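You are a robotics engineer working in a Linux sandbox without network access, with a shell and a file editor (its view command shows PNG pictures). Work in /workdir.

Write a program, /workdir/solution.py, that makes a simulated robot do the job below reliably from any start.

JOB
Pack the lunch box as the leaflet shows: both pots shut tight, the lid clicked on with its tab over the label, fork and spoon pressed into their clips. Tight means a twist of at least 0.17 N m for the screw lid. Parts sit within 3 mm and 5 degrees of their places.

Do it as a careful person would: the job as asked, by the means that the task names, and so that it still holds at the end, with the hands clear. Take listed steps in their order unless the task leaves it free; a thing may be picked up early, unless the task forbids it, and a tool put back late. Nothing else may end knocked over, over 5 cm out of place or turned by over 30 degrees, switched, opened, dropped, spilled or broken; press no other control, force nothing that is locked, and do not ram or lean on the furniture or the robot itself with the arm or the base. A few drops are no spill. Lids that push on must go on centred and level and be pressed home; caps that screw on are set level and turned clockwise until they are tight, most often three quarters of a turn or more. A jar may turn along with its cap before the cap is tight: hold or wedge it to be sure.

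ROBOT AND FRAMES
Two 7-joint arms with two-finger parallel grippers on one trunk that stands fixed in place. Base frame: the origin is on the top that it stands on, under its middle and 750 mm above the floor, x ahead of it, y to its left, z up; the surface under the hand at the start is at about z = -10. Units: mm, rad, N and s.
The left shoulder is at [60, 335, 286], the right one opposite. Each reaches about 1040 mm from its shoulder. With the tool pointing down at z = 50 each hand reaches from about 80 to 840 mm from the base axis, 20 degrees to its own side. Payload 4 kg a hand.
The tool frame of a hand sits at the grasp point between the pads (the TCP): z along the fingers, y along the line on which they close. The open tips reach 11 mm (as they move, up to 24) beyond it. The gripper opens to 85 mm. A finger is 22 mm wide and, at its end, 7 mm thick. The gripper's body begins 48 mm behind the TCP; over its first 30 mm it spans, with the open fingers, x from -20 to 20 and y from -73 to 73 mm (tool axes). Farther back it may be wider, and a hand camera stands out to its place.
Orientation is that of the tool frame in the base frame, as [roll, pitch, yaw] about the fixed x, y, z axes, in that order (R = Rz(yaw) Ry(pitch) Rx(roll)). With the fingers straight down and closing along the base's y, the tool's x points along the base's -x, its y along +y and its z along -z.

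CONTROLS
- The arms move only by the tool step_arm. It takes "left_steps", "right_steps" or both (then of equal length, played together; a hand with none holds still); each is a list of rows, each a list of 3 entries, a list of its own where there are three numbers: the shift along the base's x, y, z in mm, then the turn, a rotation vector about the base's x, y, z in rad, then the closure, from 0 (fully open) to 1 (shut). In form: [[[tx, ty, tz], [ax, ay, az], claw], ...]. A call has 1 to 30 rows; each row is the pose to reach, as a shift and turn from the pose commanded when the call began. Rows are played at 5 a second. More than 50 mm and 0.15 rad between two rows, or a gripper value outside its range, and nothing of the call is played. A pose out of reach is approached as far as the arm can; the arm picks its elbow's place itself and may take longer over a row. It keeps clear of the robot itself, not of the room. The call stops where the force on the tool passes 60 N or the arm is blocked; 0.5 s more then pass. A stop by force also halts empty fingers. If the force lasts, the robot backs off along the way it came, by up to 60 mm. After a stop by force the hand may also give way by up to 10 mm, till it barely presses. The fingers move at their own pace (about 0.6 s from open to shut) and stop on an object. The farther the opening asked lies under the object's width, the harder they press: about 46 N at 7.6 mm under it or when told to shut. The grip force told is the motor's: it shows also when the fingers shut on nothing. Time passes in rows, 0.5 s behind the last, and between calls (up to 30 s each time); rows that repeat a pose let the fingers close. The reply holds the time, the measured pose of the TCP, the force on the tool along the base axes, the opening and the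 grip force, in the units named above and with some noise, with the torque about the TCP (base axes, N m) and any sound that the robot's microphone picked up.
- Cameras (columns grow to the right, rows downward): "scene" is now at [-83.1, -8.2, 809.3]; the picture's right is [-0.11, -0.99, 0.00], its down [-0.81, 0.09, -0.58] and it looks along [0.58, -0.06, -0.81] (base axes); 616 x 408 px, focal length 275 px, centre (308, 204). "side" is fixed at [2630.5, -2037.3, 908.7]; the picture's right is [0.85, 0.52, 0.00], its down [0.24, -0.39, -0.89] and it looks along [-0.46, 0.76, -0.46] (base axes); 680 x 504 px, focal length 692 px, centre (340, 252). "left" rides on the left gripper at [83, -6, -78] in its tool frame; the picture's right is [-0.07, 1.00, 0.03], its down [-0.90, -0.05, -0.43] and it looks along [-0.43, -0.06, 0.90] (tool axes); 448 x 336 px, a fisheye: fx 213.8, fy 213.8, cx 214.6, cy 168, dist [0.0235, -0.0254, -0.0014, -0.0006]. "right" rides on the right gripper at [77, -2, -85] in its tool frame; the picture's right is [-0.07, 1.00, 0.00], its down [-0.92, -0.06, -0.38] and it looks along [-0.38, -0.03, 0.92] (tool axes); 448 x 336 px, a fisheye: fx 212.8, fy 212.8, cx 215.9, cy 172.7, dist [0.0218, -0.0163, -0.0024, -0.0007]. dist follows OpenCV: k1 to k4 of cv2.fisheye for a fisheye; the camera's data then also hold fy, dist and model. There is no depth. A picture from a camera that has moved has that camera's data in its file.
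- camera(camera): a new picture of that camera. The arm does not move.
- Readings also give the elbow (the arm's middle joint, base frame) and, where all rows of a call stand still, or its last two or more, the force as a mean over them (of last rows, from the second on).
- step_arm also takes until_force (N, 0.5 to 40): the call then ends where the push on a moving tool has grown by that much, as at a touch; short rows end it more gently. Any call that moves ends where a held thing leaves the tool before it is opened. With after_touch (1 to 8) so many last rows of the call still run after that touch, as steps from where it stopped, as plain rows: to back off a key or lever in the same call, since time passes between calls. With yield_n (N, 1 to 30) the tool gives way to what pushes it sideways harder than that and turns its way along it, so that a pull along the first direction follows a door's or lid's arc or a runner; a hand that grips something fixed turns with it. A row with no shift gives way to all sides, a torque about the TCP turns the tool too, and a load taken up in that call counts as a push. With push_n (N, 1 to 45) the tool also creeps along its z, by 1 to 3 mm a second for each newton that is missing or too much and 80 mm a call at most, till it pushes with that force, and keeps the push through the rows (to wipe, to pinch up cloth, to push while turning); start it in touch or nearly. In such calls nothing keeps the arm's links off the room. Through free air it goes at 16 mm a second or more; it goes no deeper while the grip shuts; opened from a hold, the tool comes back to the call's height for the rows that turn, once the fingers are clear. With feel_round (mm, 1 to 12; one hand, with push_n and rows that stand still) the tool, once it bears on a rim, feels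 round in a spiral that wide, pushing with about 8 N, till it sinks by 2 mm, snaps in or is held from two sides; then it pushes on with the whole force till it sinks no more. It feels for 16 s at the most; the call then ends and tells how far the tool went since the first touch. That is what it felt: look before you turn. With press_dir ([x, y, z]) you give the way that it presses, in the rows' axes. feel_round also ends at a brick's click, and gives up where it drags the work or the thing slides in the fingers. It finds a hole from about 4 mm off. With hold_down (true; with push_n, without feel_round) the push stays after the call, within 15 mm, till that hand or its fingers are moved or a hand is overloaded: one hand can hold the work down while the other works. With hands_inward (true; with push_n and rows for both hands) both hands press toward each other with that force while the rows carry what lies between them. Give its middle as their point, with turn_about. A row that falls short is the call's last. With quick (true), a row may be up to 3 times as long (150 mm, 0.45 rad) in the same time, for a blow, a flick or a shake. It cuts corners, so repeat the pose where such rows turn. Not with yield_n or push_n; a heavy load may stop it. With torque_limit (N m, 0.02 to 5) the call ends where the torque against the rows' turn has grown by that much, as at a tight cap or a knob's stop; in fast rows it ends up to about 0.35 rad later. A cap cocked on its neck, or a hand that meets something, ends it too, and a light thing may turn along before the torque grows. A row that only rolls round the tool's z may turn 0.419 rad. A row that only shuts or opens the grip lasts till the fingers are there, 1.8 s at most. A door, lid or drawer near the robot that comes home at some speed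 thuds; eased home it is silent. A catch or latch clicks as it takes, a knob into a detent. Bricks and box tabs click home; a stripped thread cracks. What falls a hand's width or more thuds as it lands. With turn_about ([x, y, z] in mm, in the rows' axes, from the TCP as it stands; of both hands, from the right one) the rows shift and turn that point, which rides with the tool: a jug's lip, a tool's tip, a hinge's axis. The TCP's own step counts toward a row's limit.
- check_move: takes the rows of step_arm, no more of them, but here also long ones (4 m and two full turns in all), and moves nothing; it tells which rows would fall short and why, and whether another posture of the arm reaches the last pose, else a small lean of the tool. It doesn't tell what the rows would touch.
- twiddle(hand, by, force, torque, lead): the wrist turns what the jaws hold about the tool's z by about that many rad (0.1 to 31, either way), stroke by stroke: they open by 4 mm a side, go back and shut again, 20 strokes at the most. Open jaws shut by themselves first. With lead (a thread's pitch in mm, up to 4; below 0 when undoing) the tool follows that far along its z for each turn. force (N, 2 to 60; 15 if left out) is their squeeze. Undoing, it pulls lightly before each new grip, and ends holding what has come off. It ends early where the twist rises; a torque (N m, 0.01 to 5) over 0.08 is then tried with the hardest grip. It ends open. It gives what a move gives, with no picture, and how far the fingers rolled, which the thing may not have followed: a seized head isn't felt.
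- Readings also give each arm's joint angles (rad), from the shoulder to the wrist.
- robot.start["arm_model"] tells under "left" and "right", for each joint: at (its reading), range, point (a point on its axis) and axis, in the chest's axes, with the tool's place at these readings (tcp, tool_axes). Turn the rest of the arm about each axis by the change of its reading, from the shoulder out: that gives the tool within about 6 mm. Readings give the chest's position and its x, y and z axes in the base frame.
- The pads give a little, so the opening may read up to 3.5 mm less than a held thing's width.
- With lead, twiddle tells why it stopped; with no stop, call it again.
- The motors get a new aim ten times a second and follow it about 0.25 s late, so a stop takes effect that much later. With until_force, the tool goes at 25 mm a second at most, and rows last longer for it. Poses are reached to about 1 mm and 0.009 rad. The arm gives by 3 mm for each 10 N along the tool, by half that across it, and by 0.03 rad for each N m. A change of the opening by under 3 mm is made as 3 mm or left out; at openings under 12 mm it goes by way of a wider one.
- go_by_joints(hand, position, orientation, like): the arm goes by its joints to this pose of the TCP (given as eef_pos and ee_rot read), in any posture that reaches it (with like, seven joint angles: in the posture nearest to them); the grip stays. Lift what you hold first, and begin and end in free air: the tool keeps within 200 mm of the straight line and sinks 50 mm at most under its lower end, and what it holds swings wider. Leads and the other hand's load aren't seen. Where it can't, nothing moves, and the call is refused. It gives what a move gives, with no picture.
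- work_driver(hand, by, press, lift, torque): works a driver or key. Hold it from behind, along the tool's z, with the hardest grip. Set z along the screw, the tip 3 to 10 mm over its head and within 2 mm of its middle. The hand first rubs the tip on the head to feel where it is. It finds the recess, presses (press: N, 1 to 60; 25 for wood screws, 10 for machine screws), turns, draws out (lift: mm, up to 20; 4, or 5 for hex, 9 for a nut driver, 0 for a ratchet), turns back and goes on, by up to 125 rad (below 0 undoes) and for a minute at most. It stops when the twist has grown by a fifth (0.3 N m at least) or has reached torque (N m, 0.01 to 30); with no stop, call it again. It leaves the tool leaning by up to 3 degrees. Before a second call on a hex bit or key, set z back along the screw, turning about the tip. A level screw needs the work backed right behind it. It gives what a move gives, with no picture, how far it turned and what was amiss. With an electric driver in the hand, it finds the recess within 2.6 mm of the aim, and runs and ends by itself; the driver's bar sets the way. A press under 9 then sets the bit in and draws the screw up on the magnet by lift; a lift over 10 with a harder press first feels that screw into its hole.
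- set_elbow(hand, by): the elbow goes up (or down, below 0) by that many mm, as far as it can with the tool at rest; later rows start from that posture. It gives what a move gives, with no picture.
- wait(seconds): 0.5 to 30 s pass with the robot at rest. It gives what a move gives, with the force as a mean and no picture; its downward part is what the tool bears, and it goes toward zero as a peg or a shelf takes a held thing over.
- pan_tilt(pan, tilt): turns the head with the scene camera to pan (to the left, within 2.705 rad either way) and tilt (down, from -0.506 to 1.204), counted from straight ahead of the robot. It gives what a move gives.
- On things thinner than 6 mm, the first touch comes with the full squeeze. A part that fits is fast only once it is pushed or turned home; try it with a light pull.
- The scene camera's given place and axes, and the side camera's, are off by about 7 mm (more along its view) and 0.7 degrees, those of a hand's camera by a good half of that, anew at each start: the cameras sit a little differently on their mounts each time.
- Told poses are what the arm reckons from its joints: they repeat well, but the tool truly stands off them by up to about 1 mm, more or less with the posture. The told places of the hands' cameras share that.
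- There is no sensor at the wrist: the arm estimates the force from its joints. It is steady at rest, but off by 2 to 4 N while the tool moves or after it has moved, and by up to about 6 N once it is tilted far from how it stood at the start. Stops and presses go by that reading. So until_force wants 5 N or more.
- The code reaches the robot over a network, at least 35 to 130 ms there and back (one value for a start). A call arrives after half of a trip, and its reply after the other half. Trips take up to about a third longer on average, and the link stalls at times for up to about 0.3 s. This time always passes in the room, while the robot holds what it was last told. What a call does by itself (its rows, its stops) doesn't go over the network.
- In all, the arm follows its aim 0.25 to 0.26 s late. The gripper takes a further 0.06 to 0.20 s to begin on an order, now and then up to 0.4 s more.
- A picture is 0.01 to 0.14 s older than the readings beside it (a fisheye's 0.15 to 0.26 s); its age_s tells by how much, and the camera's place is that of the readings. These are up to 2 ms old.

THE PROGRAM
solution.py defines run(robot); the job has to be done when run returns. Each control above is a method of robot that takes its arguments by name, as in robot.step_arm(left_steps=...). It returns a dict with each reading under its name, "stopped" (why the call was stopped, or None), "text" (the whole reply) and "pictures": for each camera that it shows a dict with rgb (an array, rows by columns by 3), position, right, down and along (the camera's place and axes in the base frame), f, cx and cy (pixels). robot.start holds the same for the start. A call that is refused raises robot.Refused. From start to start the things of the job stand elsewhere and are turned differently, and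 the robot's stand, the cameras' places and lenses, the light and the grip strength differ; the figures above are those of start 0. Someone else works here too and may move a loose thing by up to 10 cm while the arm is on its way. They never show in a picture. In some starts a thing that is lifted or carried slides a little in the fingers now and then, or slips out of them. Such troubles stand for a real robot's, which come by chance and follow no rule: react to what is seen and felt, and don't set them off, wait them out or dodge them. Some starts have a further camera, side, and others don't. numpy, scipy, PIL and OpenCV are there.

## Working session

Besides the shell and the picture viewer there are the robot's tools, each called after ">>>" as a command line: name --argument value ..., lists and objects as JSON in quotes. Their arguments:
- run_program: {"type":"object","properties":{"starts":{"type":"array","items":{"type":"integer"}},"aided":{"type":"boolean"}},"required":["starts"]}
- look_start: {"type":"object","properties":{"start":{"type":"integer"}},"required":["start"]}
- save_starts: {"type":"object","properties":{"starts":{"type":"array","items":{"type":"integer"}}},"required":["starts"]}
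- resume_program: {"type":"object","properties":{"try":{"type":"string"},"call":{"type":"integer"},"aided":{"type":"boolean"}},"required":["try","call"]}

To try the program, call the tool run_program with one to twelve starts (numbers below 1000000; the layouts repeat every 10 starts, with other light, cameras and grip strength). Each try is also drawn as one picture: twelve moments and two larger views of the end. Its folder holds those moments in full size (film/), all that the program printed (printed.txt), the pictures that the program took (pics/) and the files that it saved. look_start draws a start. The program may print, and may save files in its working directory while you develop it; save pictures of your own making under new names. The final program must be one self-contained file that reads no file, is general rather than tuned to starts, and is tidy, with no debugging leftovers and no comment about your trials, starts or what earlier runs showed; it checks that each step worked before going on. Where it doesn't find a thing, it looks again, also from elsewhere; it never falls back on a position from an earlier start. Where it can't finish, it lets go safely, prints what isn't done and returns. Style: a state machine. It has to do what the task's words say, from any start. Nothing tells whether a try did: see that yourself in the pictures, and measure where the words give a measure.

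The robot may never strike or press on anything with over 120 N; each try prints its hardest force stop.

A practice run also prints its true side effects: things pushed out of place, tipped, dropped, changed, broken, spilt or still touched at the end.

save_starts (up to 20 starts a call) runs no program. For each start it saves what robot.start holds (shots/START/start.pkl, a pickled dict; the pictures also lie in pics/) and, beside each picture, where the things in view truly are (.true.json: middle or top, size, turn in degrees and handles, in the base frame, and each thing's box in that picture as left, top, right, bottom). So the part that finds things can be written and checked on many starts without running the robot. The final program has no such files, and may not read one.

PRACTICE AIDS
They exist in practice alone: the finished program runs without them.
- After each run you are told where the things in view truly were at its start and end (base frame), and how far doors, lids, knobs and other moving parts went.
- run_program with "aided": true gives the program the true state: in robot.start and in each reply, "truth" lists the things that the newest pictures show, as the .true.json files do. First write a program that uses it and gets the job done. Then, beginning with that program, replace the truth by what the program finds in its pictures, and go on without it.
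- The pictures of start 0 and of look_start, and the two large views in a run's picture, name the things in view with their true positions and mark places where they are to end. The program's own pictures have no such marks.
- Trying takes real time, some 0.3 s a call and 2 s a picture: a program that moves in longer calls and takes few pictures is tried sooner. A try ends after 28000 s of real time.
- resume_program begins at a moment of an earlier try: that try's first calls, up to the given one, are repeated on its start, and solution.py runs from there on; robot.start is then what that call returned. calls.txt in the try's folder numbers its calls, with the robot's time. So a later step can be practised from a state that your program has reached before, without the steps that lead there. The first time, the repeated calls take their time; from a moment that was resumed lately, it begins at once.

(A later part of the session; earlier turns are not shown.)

```bash
cd /workdir && cat build.sh && wc src/*.py && cat src/h_packer.py
```

```text
#!/bin/bash
# build.sh [experiment files]
cd /workdir; cat src/[a-z]_*.py "$@" > solution.py && python3 -m py_compile solution.py; python3 -m pyflakes solution.py 2>/dev/null | grep -v "redefinition\|imported but" | head; date
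  120   498  3384 src/a_geom.py
  195  1371 10719 src/b_view.py
  157  1317  9179 src/c_kinds.py
  311  1652 13845 src/e_hand.py
  299  1940 15250 src/f_bench.py
  180  1302 10361 src/g_stray.py
  638  3613 32590 src/h_packer.py
    4     3    42 src/z_run.py
 1904 11696 95370 total


# ---------------------------------------------------------------------------
# The state machine. Each state is the method of its name and gives the next state.
# ---------------------------------------------------------------------------

class State(Enum):
    FIND_BOX = auto()
    CALIBRATE = auto()
    FIND_LABEL = auto()
    TAKE_STOCK = auto()
    CHOOSE = auto()
    LOCATE = auto()
    GRASP = auto()
    CARRY = auto()
    SEAT = auto()
    RELEASE = auto()
    CHECK = auto()
    NUDGE = auto()
    PRESS = auto()
    SCREW = auto()
    TIGHTEN = auto()
    SEARCH = auto()
    RETRIEVE = auto()
    DRAG = auto()
    HAND_OVER = auto()
    SET_BACK = auto()
    RECOVER = auto()
    FINISH = auto()
    END = auto()


class Packer:
    MOST_TROUBLES = 25
    MOST_TRIES = 14  # of grasps, nudges and strokes on one part
    TWIST = 0.2  # N m that the screw lid has to withstand

    def __init__(self, robot):
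        self.link, self.bench = Link(robot), Bench()
        self.hands = [Hand(self.link, side) for side in ("left", "right")]
        self.hand, self.part = self.hands[0], None  # those at work
        self.how = self.held = None  # the way the part is handled, and its pose in the tool frame
        self.taken_at = self.target = None  # the poses of the TCP for grasping it and for setting it down
        self.grip_view = self.overview = None  # the views of it as it was grasped, and of the whole board
        self.random = np.random.default_rng(0)
        self.troubles = self.looks = 0
        self.ready = self.doubt = False

    def run(self):
        state = State.FIND_BOX
        while state is not State.END:
            try:
                state = getattr(self, state.name.lower())()
            except (Trouble, ArithmeticError, ValueError, cv2.error) as trouble:
                print(f"{state.name}: {trouble}")
                self.troubles += 1
                state = State.RECOVER if self.troubles < self.MOST_TROUBLES else State.FINISH

    # Helpers

    def use(self, hand):
        for other in sorted(self.hands, key=lambda other: other is hand):
            if other is not hand or other.wound_up:
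                other.park()
        self.hand = hand
        return hand

    def use_nearest(self, place):
        """The hand at work, unless the other one reaches the place clearly better."""
        def cost(hand):
            return hand.effort(hand_pose(place, hand.bearing(place))) - 1.5 * (hand is self.hand)
        return self.use(min(self.hands, key=cost))

    def look_from(self, T):
        with suppress(OutOfReach):
            self.use(self.hand).travel(T, self.bench.cruise, Hand.OPEN)
        return self.hand.look()

    def lose(self):
        self.held = None
        self.bench.forget(self.part)
        raise Trouble(f"the {self.part.kind} has slipped from the fingers")

    def openings(self, how=None):
        """The openings at which the fingers come down round the part, hold it and let it go."""
        how = how or self.how
        return np.array([how.width + 14, how.held, how.loose]) * self.bench.scale

    def best_target(self, hand, hold, goal, relief=None):
        """The cost and the pose of the TCP for setting the part down; hold is the TCP in its frame."""
        period, relief = self.part.how.period, relief or self.bench.relief(goal, self.part)
        first = 0 if period else yaw_of(self.bench.box) - yaw_of(goal @ hold)
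        poses = [goal @ level((0, 0, 0), first + turn) @ hold for turn in np.arange(0, 6.2, period or PI / 12)]
        return min(((hand.effort(T) + relief.crowding(T, self.openings()[1:]), T) for T in poses), key=first_item)

    def plan_grasp(self):
        """The hand, and its pose in the part's frame, with most room at both ends of the way."""
        part, bench, how = self.part, self.bench, self.part.how
        here, there = bench.relief(part.pose, part), bench.relief(bench.goal(part), part)
        wide, held, loose = self.openings()
        first = 0 if how.period else yaw_of(bench.box) - yaw_of(part.pose)
        apart = PI / 2 if part.kind == "ice pack" else PI if how.period else PI / 12
        options = []
        for hand, x, turn in product(self.hands, how.offsets, np.arange(0, 6.2, apart)):
            hold = hand_pose((x * bench.scale, 0, how.tips * bench.scale + tip_reach(held)), first + turn)
            T = part.pose @ hold
            cost = hand.effort(T) + here.crowding(T, (held, loose)) + here.crowding(T, (wide,)) / 2 + abs(x) / 2
            cost += self.best_target(hand, hold, bench.goal(part), there)[0]
            options.append((cost - (hand is self.hand), hand, hold))
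        return min(options, key=first_item)[1:]

    def touch_top(self):
        """Sets the finger tips on the middle of a packed part; gives the TCP's pose for that."""
        part, bench = self.part, self.bench
        relief, spread = bench.relief(part.pose, part), part.how.spread
        top = np.array([0, 0, part.how.top * bench.scale + tip_reach(spread)])
        hand = self.use(min(self.hands, key=lambda hand: abs(hand.spare_reach(hand_pose(part.pose[:3, 3], 0)) - 250)))
        if part.fastening == "screw" and not part.fast:
            start = hand.above(part.pose[:3, 3] + top, 2.2)
        else:
            way = unit(bench.error(part)[:3]) * (part.how.inside > 0)
            start = min((hand_pose(part.pose[:3, 3] + top, yaw_of(bench.box) + k * PI / 8) for k in range(16)),
                        key=lambda T: hand.effort(T) + relief.crowding(T, (spread, part.how.inside or spread))
                        + 12 * abs(way @ T[:3, 0]))
        hand.travel(hand.within_reach(at_height(start, bench.cruise) @ pose((-40, 0, 0))), bench.cruise, spread)
        views = [hand.look()]
        bench.track_box(views)
        if not bench.track_part(part, views):
            raise Trouble(f"the {part.kind} is not where it was put")
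        start[:2, 3] = part.pose[:2, 3]
        hand.go(at_height(start, bench.cruise), raised(start, 14), pace=20)
        hand.settle(raised(start, 14))
        hand.touch(raised(start, -14))
        return start

    def excess(self):
        """How much too high the part under the finger tips stands."""
        part, bench = self.part, self.bench
        return self.hand.tcp[2, 3] - tip_reach(self.hand.gap) - part.how.top * bench.scale - bench.goal(part)[2, 3]

    # Getting to know the place

    def find_box(self):
        bench, area = self.bench, (level((480, 0, 3)), (380, 600))
        for hand in self.hands:
            hand.straighten()
            hand.park()
        for pan in np.roll([0.0, 0.45, -0.45], self.troubles):
            self.link.call("pan_tilt", pan=float(pan), tilt=0.92)
            views = [View(self.link.call("camera", camera="scene")["pictures"]["scene"])]
            lid = bench.guesses("box lid", views, *area, 1)[0][1]
            for score, T in bench.guesses("box", views, *area, 4):
                if score > 0.45 and not bench.lies_on("box", T, lid[:3, 3]):
                    bench.box = T
                    return State.CALIBRATE
        raise Trouble("the box is not in sight")

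    def calibrate(self):
        """Feels the height of the box's floor. Then fits the box, the scale of the set and each
        camera's seat on its hand to views all round."""
        bench, views, heights = self.bench, {}, []
        for hand in self.hands:
            self.use(hand)
            turns = hand.sign * np.array([-2.3, -0.8, 0.8, 2.3])
            far = [self.look_from(hand.above(bench.beside(hand.sign * 110, 230), turn)) for turn in turns[1::-1]]
            bench.box = bench.guesses("box", far, bench.box, (120, 120), 1)[0][1]
            views[hand] = far + [self.look_from(hand.above(bench.beside(0, 120), turn)) for turn in turns]
            hand.go(hand.above(bench.beside(0, 120)), gap=0)
            hand.go(raised(hand.tcp, -65), pace=20)
            heights.append(hand.touch(raised(hand.tcp, -55)))
            hand.ease_off(12)
        bench.box = at_height(bench.box, np.mean(heights) - FLOOR * bench.scale)
        bench.scale = np.mean([bench.calibrate(views[hand], True)[1] for hand in self.hands])
        for hand in self.hands:
            bench.box, _, hand.mount_error = bench.calibrate(views[hand], False)
            hand.balance_white(views[hand])
        return State.FIND_LABEL

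    def find_label(self):
        bench = self.bench
        sides = [bench.box, bench.box @ level((0, 0, 0), PI)]
        for box in sorted(sides, key=lambda box: box[:3, 1] @ box[:3, 3]):
            T = box @ hand_pose((0, -100, 140), -PI / 2)
            view = self.look_from(self.use_nearest(T[:3, 3]).within_reach(T))
            wall = np.array([[(x, -BOX_Y, z) for z in (18, 22, 25)] for x in (-70, -15, 0, 15, 70)])
            saturation = sample(view.hsv[1], view.project(apply(box, wall * bench.scale))).mean(1)
            if saturation[1:4].mean() < 0.7 * saturation[::4].mean():
                bench.box, self.ready = box, True
                return State.TAKE_STOCK
        raise Trouble("the box's label is not in sight")

    def take_stock(self):
        """Finds the loose parts anew, from other places each time. What doesn't stand on the board is astray."""
        bench, self.overview = self.bench, []
        for part in bench.parts:
            part.pose = part.pose if part.packed else None
        for hand in sorted(self.hands, key=lambda hand: hand is not self.hand):
            place = bench.beside(hand.sign * (190, 250, 110)[self.looks % 3], (225, 260)[self.looks % 2])
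            self.use(hand)
            self.overview += [self.look_from(hand.above(place, turn)) for turn in hand.round_trip()]
        if not bench.lid.astray:
            bench.track_box(self.overview)
        bench.take_stock(self.overview)
        self.looks += 1
        for part in bench.parts:
            part.astray = part.astray or part.pose is None
        if bench.rear is None:
            bench.mark_places()
        return State.CHOOSE

    def choose(self):
        """Goes on with what is astray, or else the first step of the leaflet that is not as it should be."""
        bench = self.bench
        for part in sorted(bench.parts, key=lambda part: part.tries if part.astray else np.inf):
            if not part.packed:
                state = State.SEARCH if part.astray else State.LOCATE
            elif bench.is_off(part):
                part.corrections += 1
                part = bench.rider(part) or part
                state = State.NUDGE if part.how.drag else State.LOCATE
            elif part.fastening and not part.fast:
                state = State.SCREW if part.fastening == "screw" else State.PRESS
            else:
                continue
            self.part, self.how = part, part.how
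            part.tries += 1
            return state if part.tries <= self.MOST_TRIES else State.FINISH
        return State.FINISH

    # Moving a part

    def locate(self):
        part, bench = self.part, self.bench
        for _ in range(3):
            hand, hold = self.plan_grasp()
            self.use(hand)
            if part is bench.lid and not bench.over_box(part.pose):  # in the hand, it will hide the box
                bench.track_box([self.look_from(at_height(bench.goal(part) @ hold, bench.cruise + 10))])
            over = at_height(hand_pose((part.pose @ hold)[:3, 3], yaw_of(part.pose @ hold)), bench.cruise)
            aside = min((over @ pose((0, y, 0)) for y in (45, -45)), key=lambda T: norm((T - bench.box)[:2, 3]))
            views = [self.look_from(hand.within_reach(aside)), self.look_from(over)]
            before, found = part.pose, bench.find_near(part.kind, part.pose, views, 30)
            if found is None:
                if part.packed:
                    bench.forget(part)
                return State.TAKE_STOCK
            bench.move_part(part, found)
            if part.tries < 2 and bench.refine(part.kind, found, views)[0] < 0.62:  # it may have been knocked over
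                bench.forget(part)
                return State.TAKE_STOCK
            if norm(difference(before, found) * LEVERS) < 8:
                self.taken_at = found @ hold
                return State.GRASP
        raise Trouble(f"the {part.kind} does not lie still")

    def grasp(self):
        part, bench, hand = self.part, self.bench, self.hand
        (wide, held, loose), relief = self.openings(), bench.relief(part.pose, part)
        wide = loose if relief.overlaps(self.taken_at, (wide,))[1] else wide
        hold = inverse(part.pose) @ raised(self.taken_at, min(relief.overlaps(self.taken_at, (held,))[0], 5))
        top = max(corners[:, 2].max() for corners in bench.solids(part.kind, part.pose))
        ready = at_height(part.pose @ hold, max(top + 12, bench.ground + 42) + tip_reach(wide))
        hand.go(ready, gap=wide, pace=15)
        hand.settle(ready)
        if hand.lower(part.pose @ hold, 4, 6):
            hand.go(ready, pace=15)
            part.astray = part.tries > 1 and not part.packed
            if part.astray:
                return State.RETRIEVE
            raise Trouble(f"the fingers met something on their way down to the {part.kind}")
        merit, found = bench.refine(part.kind, part.pose, [hand.look()])
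        moved = merit < 0.2 or (merit > 0.6 and norm((found - part.pose)[:2, 3]) > 4)
        self.doubt = moved and not self.doubt
        if self.doubt:
            hand.go(ready, pace=15)
            return State.CHOOSE
        hand.settle(part.pose @ hold)
        hand.grip(*np.multiply(part.how.shut, bench.scale))
        self.taken_at, self.held = hand.tcp, inverse(hand.tcp) @ part.pose
        self.held = centred(self.held, part.how.period)
        part.packed = part.fast = False
        if not held / 2 < hand.gap < held + 5:
            raise Trouble(f"the fingers do not close on the {part.kind} as they should")
        self.grip_view = hand.look()
        return State.CARRY

    def carry(self):
        """Brings the part over its place and sees there how it, the box and its base now stand."""
        part, bench, hand = self.part, self.bench, self.hand
        height = bench.skyline + 10 + hand.tcp[2, 3] - (hand.tcp @ self.held)[2, 3]
        over = self.best_target(hand, inverse(self.held), bench.goal(part))[1]
        hand.go(at_height(hand.tcp, height), pace=14)
        stops = (40, 0) if part.how.width > 20 else (0,)  # from right above, a bulky part hides its place
< truncated lines 307-365 >
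... def release(self):
        part, hand = self.part, self.hand
        part.pose, part.packed = hand.tcp @ self.held, True
        height = part.pose[2, 3] if part.fastening in ("snap", "screw") else self.bench.goal(part)[2, 3]
        part.pose = upright(part.pose, height)
        hand.ease_off()
        self.let_go()
        return State.CHECK

    def let_go(self):
        hand = self.hand
        hand.set_gap(self.openings()[2])
        self.held = None
        hand.go(raised(hand.tcp, 25), pace=6)
        hand.go(at_height(hand.tcp, max(hand.tcp[2, 3], self.bench.cruise)), pace=15)

    def check(self):
        """Measures all that is packed against the box."""
        bench = self.bench
        place = bench.beside(0, 118)
        hand = self.use_nearest(place)
        turn = wrap(yaw_of(bench.box) - hand.bearing(place) - PI / 2, PI).clip(-0.9, 0.9)
        turns = sorted((turn + PI / 2, turn - PI / 2), key=lambda turn: abs(turn - hand.winding(hand.tcp)))
        views = [self.look_from(hand.above(place, turn)) for turn in turns]
        bench.track_box(views)
        for part in bench.parts:
            if not bench.in_sight(part) or ("divider" in part.kind and part is not self.part):
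                continue
            if not bench.track_part(part, views) and not bench.rider(part):
                print(f"The {part.kind} is not at its place.")
                bench.forget(part)
        return State.TAKE_STOCK if any(part.astray for part in bench.parts) else State.CHOOSE

    # Work with the finger tips

    def nudge(self):
        """Drags the part to its place, by its top or with the fingers spread inside it."""
        start = self.touch_top()
        hand, part = self.hand, self.part
        if part.how.inside:
            hand.ease_off(2)
            hand.set_gap(part.how.inside * self.bench.scale)
        else:
            hand.press(7, start[2, 3] - 8)
        step = self.bench.error(part.base if part.fastening else part)
        hand.line(step, max(norm(step[:3]), 20 * abs(step[5])) + 1)
        if part.how.inside:
            hand.set_gap(0)
        hand.ease_off(12)
        return State.CHECK

    def press(self):
        """Presses the part home. What snaps must have been heard to, or have borne the full force twice."""
        part, bench = self.part, self.bench
        start = self.touch_top()
        silent = part.fastening == "snap" and self.link.snaps == part.snaps
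        self.hand.press(54 if silent else 25, start[2, 3] - 14)
        if silent and self.link.snaps == part.snaps:
            self.hand.ease_off()
            self.hand.press(54, start[2, 3] - 14)
        excess = self.excess()
        self.hand.ease_off(12)
        part.packed = part.fast = excess < 2.4
        part.pose = at_height(part.pose, bench.goal(part)[2, 3] + excess * (not part.fast))
        if not part.fast:
            print(f"The {part.kind} does not go home and stands {excess:.1f} mm high.")
        return State.CHECK if part.fast else State.CHOOSE

    def screw(self):
        """Runs the lid down its thread, stroke by stroke, and keeps the pot in its place."""
        part, bench, turn = self.part, self.bench, 4.2
        for _ in range(7):
            start = self.touch_top()
            hand = self.hand
            hand.press(13, start[2, 3] - 14)
            before, feed = self.excess(), PITCH * turn / (2 * PI)
            hand.line(bench.error(part.base) - (0, 0, feed, 0, 0, turn), 30, push_n=13)
            after = self.excess()
            hand.ease_off(12)
            part.pose = at_height(part.pose, bench.goal(part)[2, 3] + max(after, 0))
            if before - after < 0.5 * feed and after < 1.8:
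                return State.TIGHTEN
        part.packed = after < 3.5  # or else the thread has not taken, and the lid is set on anew
        raise Trouble(f"the screw lid still stands {after:.1f} mm high")

    def tighten(self):
        """A hard push holds the pot on the floor of the box while the lid is turned. Then the lid
        has to withstand the twist, twice."""
        part, turn = self.part, np.array([0, 0, 0, 0, 0, -1.0])
        start = self.touch_top()
        hand, proofs = self.hand, 0
        for stroke in range(5):
            hand.press(51, start[2, 3] - 8)
            if stroke == 0:
                hand.line(1.2 * turn, 12)
            else:
                proofs += "torque" in hand.line(0.4 * turn, 10, torque_limit=self.TWIST)
            hand.ease_off(4)
            if proofs == 2:
                part.fast, part.pose = True, at_height(part.pose, self.bench.goal(part)[2, 3])
                return State.CHECK
            hand.lower(raised(hand.tcp, -15), 2, 6)
        raise Trouble("the screw lid does not take the twist")

    # Bringing back a part that has gone astray

    def search(self):
        part, bench = self.part, self.bench
        guess, last = ([] if T is None else [T @ pose(middle_of(part.kind))] for T in (part.pose, part.last))
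        part.pose, finds = None, []
        spots = list(Hunt(bench, part.kind, self.overview).spots())
        for hint in guess + spots[:1] + last + spots[1:]:
            place = hint[:3, 3]
            hand, views = self.use_nearest(bench.headroom(place)), []
            for aside in (0, 120):
                for turn in hand.round_trip():
                    stand = bench.headroom(apply(hand.above(place, turn), (0, aside, 0)))
                    views.append(self.look_from(hand.above(stand, turn)))
            if bench.over_box(hint) and part is not bench.lid:
                bench.track_box(views)
            finds.append(Hunt(bench, part.kind, views).near(hint, self.random))
            if finds[-1][0] > Hunt.SURE:
                break
        rank, T = max(finds, key=first_item)
        if rank < Hunt.FOUND:
            part.astray = False
            raise Trouble(f"the {part.kind} is not in sight")
        bench.turn_up(part, T)
        return State.RETRIEVE if part.astray else State.CHECK if part.packed else State.CHOOSE

    def plan_retrieval(self):
        """The hand, its handling and its pose in the part's frame; each try varies the choice."""
        part, scale, options = self.part, self.bench.scale, []
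        here = self.bench.relief(part.pose, part)
        for cost, how, hold in holds(part.kind, scale):
            T, (wide, held, loose) = part.pose @ hold, self.openings(how)
            lean, askew = PI - tilt_of(T), PI - tilt_of(hold)
            if lean < 0.95:
                cost += 15 * lean ** 2 + 5 * min(askew, 1) + 12 * (not stands_free(hold, held))
                cost += here.crowding(T, (held, loose)) + here.crowding(T, (wide,)) / 2
                options += [(cost + hand.effort(T) + self.random.normal(0, part.tries / 2), hand, how, hold)
                            for hand in self.hands]
        for _, hand, how, hold in sorted(options, key=first_item)[:60]:
            gap = how.held * scale
            if how.soft or stands_free(hold, gap) or any(second_holds(part.kind, scale, hold, gap)):
                return hand, how, hold
        raise Trouble(f"there is no way to take the {part.kind} as it lies")

    def take(self, hand, how, lying, hold):
        """Advances along the fingers and shuts them on the part that is lying so; tells whether they hold it."""
        (_, held, _), T, opening = self.openings(how), lying @ hold, hand.asked
        hand.settle(T @ pose((0, 0, -30)))
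        if hand.lower(T, 3, 6):
            hand.settle(hand.tcp @ pose((0, 0, -1)))
        if norm((hand.tcp - T)[:3, 3]) < (20 if how.soft else 7):
            hand.grip(*np.multiply(how.shut, self.bench.scale))
            if how.soft or (held / 2 < hand.gap < held + 5 and hand.squeeze > 0.8):
                self.hand, self.how, self.held = hand, how, inverse(hand.tcp) @ lying
                return True
        hand.set_gap(opening)
        return False

    def retrieve(self):
        part, bench = self.part, self.bench
        hand, self.how, hold = self.plan_retrieval()
        T, (wide, held, loose), relief = part.pose @ hold, self.openings(), bench.relief(part.pose, part)
        gap = next((gap for gap in np.arange(wide, loose, -2) if not relief.overlaps(raised(T, 3), (gap,))[1]), loose)
        ready, self.taken_at = T @ pose((0, 0, -50)), T
        self.use(hand).travel(ready, bench.cruise + 20, gap, 20)
        if not self.take(hand, self.how, part.pose, hold):
            hand.go(ready, pace=10)
            return State.CHOOSE if part.how.soft and tilt_of(part.pose) > 0.6 else State.DRAG
        grip_view = hand.look()
        hand.go(raised(hand.tcp, 40), pace=8)
        hand.go(*(hand.within_reach(at_height(hand.tcp, bench.cruise + z)) for z in (20, 110)), pace=20)
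        if bench.in_hand(part.kind, self.held, grip_view, hand.look()) is None:
            self.lose()
        if self.how.soft and self.how is not part.how:  # set down half upright, it rights itself
            middle = apply(self.held, middle_of(part.kind))
            self.held = pose(middle, 0.8 * np.cross(UP, self.held[:3, 2])) @ pose(-middle) @ self.held
            return State.SET_BACK
        return State.SET_BACK if stands_free(hold, held) else State.HAND_OVER

    def drag(self):
        """Draws the part away from what leaves the fingers no room, which may be the edge of the board.
        One that stands on edge is tipped over, onto its underside where there is room for that."""
        part, bench, hand = self.part, self.bench, self.hand
        relief, points = bench.relief(part.pose, part), apply(part.pose, surface(part.kind, bench.scale))
        low, high = points.min(0), points.max(0)
        top = np.r_[(low + high)[:2] / 2, high[2] + tip_reach(0)]
        away = bench.outward(top) * (low[2] < bench.ground - 5)
        shift = min(turned((7, 0), (14, 0)), key=lambda shift: 20 * relief.depths(points + shift + UP)[0]
                    + relief.crowding(pose(shift) @ self.taken_at, self.openings()[1:]) - 10 * shift @ away)
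        axis = part.pose[:3, 2] * (1, 1, 0)
        if norm(axis) > 0.9 and high[2] - low[2] > 3.2 * middle_of(part.kind)[2]:
            shift = min(-24 * axis, 24 * axis, key=lambda shift: relief.depths(points.mean(0)[None] + shift)[3])
        start = min((hand_pose(top, k * PI / 8) for k in range(16)),
                    key=lambda T: hand.effort(T) + relief.crowding(T, (0,)))
        hand.travel(raised(start, 12), bench.cruise, 0, 20)
        hand.touch(raised(start, low[2] - high[2] - 6))
        hand.line(np.r_[shift, 0, 0, 0], norm(shift))
        hand.ease_off(12)
        part.pose = pose(shift) @ part.pose
        return State.CHOOSE

    def hand_over(self):
        """The other hand takes the part from its top, in the air between the arms."""
        part, bench, giver, first = self.part, self.bench, self.hand, inverse(self.held)
        taker, back = next(hand for hand in self.hands if hand is not giver), pose((0, 0, -70))
        lean = (PI - tilt_of(first)) / 2
        wanted = [(0, -hand.sign * np.sin(lean), -np.cos(lean)) for hand in (giver, taker)] + [(1, 0, 1)]
        turn = Rotation.align_vectors(wanted, [first[:3, 2], -UP, first[:3, 0]], (1, 1, 0.02))[0].as_rotvec()
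        meetings = [level((520, 0, bench.ground + 330), yaw) @ pose(turn=turn) for yaw in (-0.4, 0, 0.4)]
        options = [(cost + giver.effort(T @ first) + taker.effort(T @ hold), T, hold)
                   for cost, hold in second_holds(part.kind, bench.scale, first, giver.gap) for T in meetings]
        if not options:
            raise Trouble(f"there is no room for a second hand on the {part.kind}")
        _, meeting, second = min(options, key=first_item)
        try:
            taker.go(meeting @ second @ back @ back, gap=self.openings(part.how)[0])
            giver.go(meeting @ first @ back, meeting @ first, pace=25)
            giver.settle(meeting @ first)
            if not self.take(taker, part.how, meeting, second):
                raise Trouble(f"the second hand gets no hold on the {part.kind}")
            self.taken_at = self.spare_place()
            giver.set_gap(giver.gap + 10)
        finally:
            for hand in (giver, taker):
                hand.go(hand.tcp @ back, pace=10)
            self.use(self.hand)
        return State.SET_BACK

    def spare_place(self):
        """The pose of the TCP for setting the part down where it, or one that is packed, stood at first."""
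        part, bench, options = self.part, self.bench, []
        points = surface(part.kind, bench.scale)
        for other in bench.parts:
            if other.home is not None and (other is part or (other.packed and part is not bench.lid)):
                place = other.home if other is part else at_height(other.home, bench.ground)
                relief = bench.relief(place, part)
                cost, T = self.best_target(self.hand, inverse(self.held), place, relief)
                cost += relief.depths(apply(place, points)).sum() + 20 * (other.how.width < 20 < part.how.width)
                options.append((cost + self.random.normal(0, part.tries), T))
        return min(options, key=first_item)[1]

    def set_back(self):
        """Where the part comes down on one of the board's stands, it is tried a little aside."""
        part, hand, target = self.part, self.hand, self.spare_place()
        hand.travel(raised(target, 20), self.bench.cruise + 30, pace=25)
        for aside in (0, 14, -14):
            self.taken_at = pose(aside * target[:3, 1] * (1, 1, 0)) @ target
            hand.settle(raised(self.taken_at, 20))
            hand.lower(raised(self.taken_at, -3), 2, 6)
            if hand.tcp[2, 3] < target[2, 3] + 5 or aside < 0:
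                break
            hand.go(raised(self.taken_at, 20), pace=8)
        part.pose = upright(hand.tcp @ self.held, (target @ self.held)[2, 3])
        self.let_go()
        return State.CHOOSE

    # Trouble and the end

    def put_back(self):
        hand, bench = self.hand, self.bench
        if hand.strain.any():
            hand.ease_off(4)
        if self.held is not None:
            self.part.astray |= self.part.tries > 1  # it may be the wrong way up
            hand.travel(raised(self.taken_at, 12), bench.cruise + 20, pace=20)
            hand.settle(raised(self.taken_at, 12))
            hand.lower(raised(self.taken_at, -1), 2, 6)
            self.let_go()

    def recover(self):
        self.put_back()
        return State.TAKE_STOCK if self.ready else State.FIND_BOX

    def finish(self):
        for step in (self.put_back, self.hand.park, *(hand.park for hand in self.hands)):
            try:
                step()
            except Trouble as trouble:
                print(trouble)
        left = [part.kind for part in self.bench.parts
                if not part.packed or (part.fastening and not part.fast) or self.bench.is_off(part)]
        print("Not done: " + ", ".join(left) if left else "The lunch box is packed.")
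        return State.END
```

```bash
cd /workdir && cat src/g_stray.py src/z_run.py; cat tmp/ed.py; cat tmp/ev.sh
```

```text
# ---------------------------------------------------------------------------
# Finding a part that has fallen and may lie in any way
# ---------------------------------------------------------------------------

def notches(xs, zs):
    return block(xs, (0,), zs), ((0, 1, 0), (0, -1, 0))


# Where the outline does not tell top from bottom: points on fine details, and the sides that show them.
DETAILS = {"long divider": notches((-35, 35), (24, 28, 32)), "short divider": notches((0,), (6, 10, 14)),
           "screw lid": (turned((20, 0)), (-UP,)), "snap lid": (turned((20, 0)), (-UP,)),
           "clementine": (turned((1.5, 38)), (UP,)), "ice pack": (turned((4, 24.6)), (UP,))}


def middle_of(kind):
    corners = np.vstack([corners for _, corners in SHAPES[kind]])
    return (corners.min(0) + corners.max(0)) / 2


@lru_cache(maxsize=None)
def patches(kind):
    """For each colour, points all over the part about its middle, with normals as long as their
    share of the surface. Further colours show from above only."""
    random, main, result = np.random.default_rng(0), SHAPES[kind][0][0], {}
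    for colour in dict(SHAPES[kind]):
        hulls = [ConvexHull(corners, qhull_options="QJ") for c, corners in SHAPES[kind] if c == colour]
        faces = np.vstack([hull.points[hull.simplices] for hull in hulls])
        normals = np.vstack([hull.equations[:, :3] for hull in hulls])
        areas = norm(np.cross(faces[:, 1] - faces[:, 0], faces[:, 2] - faces[:, 0]))
        run = np.cumsum(areas * ((normals[:, 2] > 0.5) | (colour == main)))
        count, weight = (120, 4) if colour == main else (12, 0.3)
        k = np.searchsorted(run, (np.arange(count) + 0.5) / count * run[-1])
        points = np.einsum("nk,nkj->nj", random.dirichlet((1, 1, 1), count), faces[k])
        result.setdefault(colour or "white", (points - middle_of(kind), normals[k] * weight / count))
    return result


def surface(kind, scale):
    return (next(iter(patches(kind).values()))[0] + middle_of(kind)) * scale


class Hunt:
    """The signs of a part in some views, without those that known things account for."""

    FOUND, SURE = 0.75, 1.0  # the least rank of a find, and the one that ends the search

    def __init__(self, bench, kind, views):
        self.bench, self.kind, self.views = bench, kind, views
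        self.origin = pose(-middle_of(kind) * bench.scale)
        known = [corners for part in bench.known() if bench.in_sight(part) or not part.packed
                 for corners in bench.solids(part.kind, part.pose)]
        self.signs = {}
        for view in views:
            covers = [view.cover([corners], 2) * view.clear > 0 for corners in known]
            for colour in patches(kind):
                mask, free = view.mask(colour), view.clear.copy()
                for cover in covers:
                    free[cover] *= mask[cover].sum() < 0.4 * cover.sum()
                around = cv2.blur(mask * free, (101, 101)) / (cv2.blur(free, (101, 101)) + 0.01)
                self.signs[view, colour] = (mask - np.maximum(around, 0.3)) * free

    def spots(self):
        """The places on the board, likeliest first, at which the part's colour shows from all sides.
        The lid is told from the box by its clips."""
        bench, total, seen = self.bench, 0, 0.5
        colour = "purple" if self.kind == "box lid" else next(iter(patches(self.kind)))
        axes = np.arange(0, 80, 6), np.arange(-260, bench.rear + 30, 5), np.arange(-480, 481, 5)
        grid = apply(bench.first_place, np.stack(np.meshgrid(*axes, indexing="ij")[::-1], -1))
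        flat = grid.reshape(-1, len(axes[2]), 3)
        for view in self.views:
            weight = view.sight(flat)
            total, seen = total + weight * sample(self.signs[view, colour], view.project(flat)), seen + weight
        score = gaussian_filter((total / seen).clip(0).reshape(grid.shape[:3]) ** 2, 2)
        for _ in range(3):
            place = grid.reshape(-1, 3)[score.argmax()]
            score[norm((grid - place)[..., :2]) < 70] = 0
            yield pose(place)

    def scores(self, places, turns):
        total = 0
        for colour, (points, normals) in patches(self.kind).items():
            world = places[:, None] + self.bench.scale * points @ turns.transpose(0, 2, 1)
            for view in self.views:
                facing = (np.einsum("mi,mij->mj", unit(view.eye - places), turns) @ normals.T).clip(0)
                total = total + (facing * sample(self.signs[view, colour], view.project(world))).sum(1)
        return total / len(self.views)

    def guesses(self, place, random):
        """Poses of the part's middle: many at random, of which ever fewer are improved ever more finely."""
        size = norm(surface(self.kind, 1) - middle_of(self.kind)).max()
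        places = place + random.normal(0, 10 + size / 4, (1536, 3)) * (1, 1, 0.6)
        turns = Rotation.from_quat(random.normal(size=(1536, 4))).as_matrix()
        scores = self.scores(places, turns)
        for count, step in ((256, 8), (128, 6), (64, 4), (32, 3), (16, 2), (8, 1)):
            best = np.argsort(-scores)[:count]
            places, turns, scores = places[best], turns[best], scores[best]
            for _ in range(int(200 / np.sqrt(count))):
                shifted = places + random.normal(0, step, (count, 3))
                tipped = turns @ Rotation.from_rotvec(random.normal(0, step, (count, 3)) / (20, size, size)).as_matrix()
                tried = self.scores(shifted, tipped)
                better = tried > scores
                places[better], turns[better], scores[better] = shifted[better], tipped[better], tried[better]
        return [pose(place, Rotation.from_matrix(turn).as_rotvec()) for place, turn in zip(places, turns)]

    def refine(self, T):
        def build(x, view):
            moved = T @ pose(x[:3], x[3:])
            bodies = self.bench.bodies(self.kind, moved @ self.origin)
            main, from_above = bodies[0][0], unit(view.eye - T[:3, 3]) @ T[:3, 2] > 0.6
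            return [((colour or "white") if colour == main or (main and from_above) else None, corners)
                    for colour, corners in bodies]

        fit = Fit(build, np.zeros(6), (5, 5, 5, 0.2, 0.2, 0.2), self.views, (8, 5, 3, 2),
                  lambda view: self.bench.screens(view, T))
        T = T @ pose(fit.x[:3], fit.x[3:])
        return fit.merit + self.scores(T[None, :3, 3], T[None, :3, :3])[0] + 0.02 * T[2, 2], T

    def detail(self, T):
        """How clearly the fine details show where they would be; 0 if no view could see them."""
        (points, sides), faint = DETAILS[self.kind], 0.17 if "lid" in self.kind else 0.1
        points, shown = apply(T @ self.origin, points * self.bench.scale), []
        for view in self.views:
            pixels = view.project(points)[None]
            free = sample(view.clear * (1 - view.cover(self.bench.screens(view, T), 3)), pixels) > 0.9
            if (np.array(sides) @ T[:3, :3].T @ unit(view.eye - points.mean(0))).max() > 0.3 and free.mean() > 0.3:
                plain = cv2.medianBlur(np.uint8(view.rgb * 200), 13) / np.float32(200)
                fine = norm(cv2.GaussianBlur(np.log(view.rgb + 0.1) - np.log(plain + 0.1), (0, 0), 0.8))
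                shown.append(sample(cv2.dilate(fine, np.ones((3, 3))), pixels)[free].mean() - faint)
        return min(np.median(shown or 0), 0.25)

    def near(self, hint, random):
        """The rank and the pose of the part, if its middle lies near the hint."""
        rank, T = max(map(self.refine, [hint] + self.guesses(hint[:3, 3], random)[:3]), key=first_item)
        others = [T @ pose(turn=turn) for turn in PI * np.eye(3)]
        if not HANDLING[self.kind].period:  # colour says little of how a round part lies
            rests = [(0, 0), (PI, 0)] + [(PI / 2, k * PI / 6) for k in range(12)]
            others[1:] = [level(T[:3, 3], yaw) @ pose(turn=(0, tilt, 0)) for tilt, yaw in rests]
        rank, T = max([(rank, T), *map(self.refine, others)], key=first_item)
        if self.kind in DETAILS:
            T = max(T, T @ pose(turn=(PI, 0, 0)), key=lambda T: self.detail(T) + 0.01 * T[2, 2])
        return rank, T @ self.origin


def holds(kind, scale):
    """The ways to take a part from any side, as (cost, handling, pose of the TCP in the part's frame)."""
    how, corners = HANDLING[kind], SHAPES[kind][kind == "box lid"][1]
    height, steps = np.ptp(corners[:, 2]), np.arange(0, 6.2, PI / 2 if how.period else PI / 12)
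    spins = steps[::2] if how.width < 20 else steps
    sideways = how._replace(held=3, shut=(0, 0)) if how.soft else how  # a soft wall is pinched flat
    ways = [(sideways if abs(np.sin(pitch)) > 0.8 else how, hand_pose((0, 0, 0), spin) @ pose(turn=(0, pitch, 0)))
            for spin in spins for pitch in steps]
    if kind in DETAILS and kind != "clementine":  # also from top to bottom
        endwise = how._replace(width=height, held=height, shut=(height - 4,) * 2, loose=height + 6)
        ways += [(endwise, level((0, 0, 0), spin) @ pose(turn=(roll, 0, 0)))
                 for spin in steps for roll in (PI / 2, -PI / 2)]
    for how, R in ways:
        x, y, z = apply(inverse(R), corners * scale).T
        widest = abs(y - y.mean()) > np.ptp(y) / 2 - 0.2
        offsets = np.linspace(-0.8, 0.8, 5) * (np.ptp(x) / 2 - 12) if np.ptp(x) > 70 else (0,)
        for offset, bite in product(offsets, (12, 8, 5, 2)):
            place = x[widest].mean() + offset, y.mean(), z[widest].min() + bite - tip_reach(how.held * scale)
            yield 60 / bite + abs(offset) / 10, how, R @ pose(place)


def stands_free(hold, gap):
    """Whether a part that is held so can be set down upright."""
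    return hold[2, 2] < -0.6 and apply(hold, skin(round(gap)))[:, 2].min() > -1


def second_holds(kind, scale, first, gap):
    """The (cost, hold) from the part's top that keep clear of the hand with the first hold."""
    taken = cKDTree(apply(first, np.vstack([skin(round(gap)), skin(round(gap) + 10)])))
    for cost, how, hold in holds(kind, scale):
        if hold[2, 2] < -0.99 and stands_free(hold, how.held):
            fingers = apply(hold, np.vstack([skin(round(how.held)), skin(round(how.width) + 14)]))
            room = min(taken.query(fingers, distance_upper_bound=10)[0].min(), 10)
            if room > 2:
                yield cost - 3 * room, hold


def run(robot):
    Packer(robot).run()

def sub(f,a,b):
    f='/workdir/'+f;s=open(f).read();assert s.count(a)==1,(f,s.count(a),a);open(f,'w').write(s.replace(a,b))
def between(f,a,b,new):
    f='/workdir/'+f;s=open(f).read();i=s.index(a);j=s.index(b,i) if b else len(s);open(f,'w').write(s[:i]+new+s[j:])
A,B,C,E,F,G='src/a_geom.py','src/b_view.py','src/c_kinds.py','src/e_hand.py','src/f_bench.py','src/h_packer.py';S='src/g_stray.py'
for r in "$@"; do echo "-- $r"; grep -h "@\|>>>\|thud\|crack\|Error" runs/$r/trace.txt | sed 's/^ *\([0-9]*\) *[0-9.]* /\1 /' | cut -c1-130; done
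```

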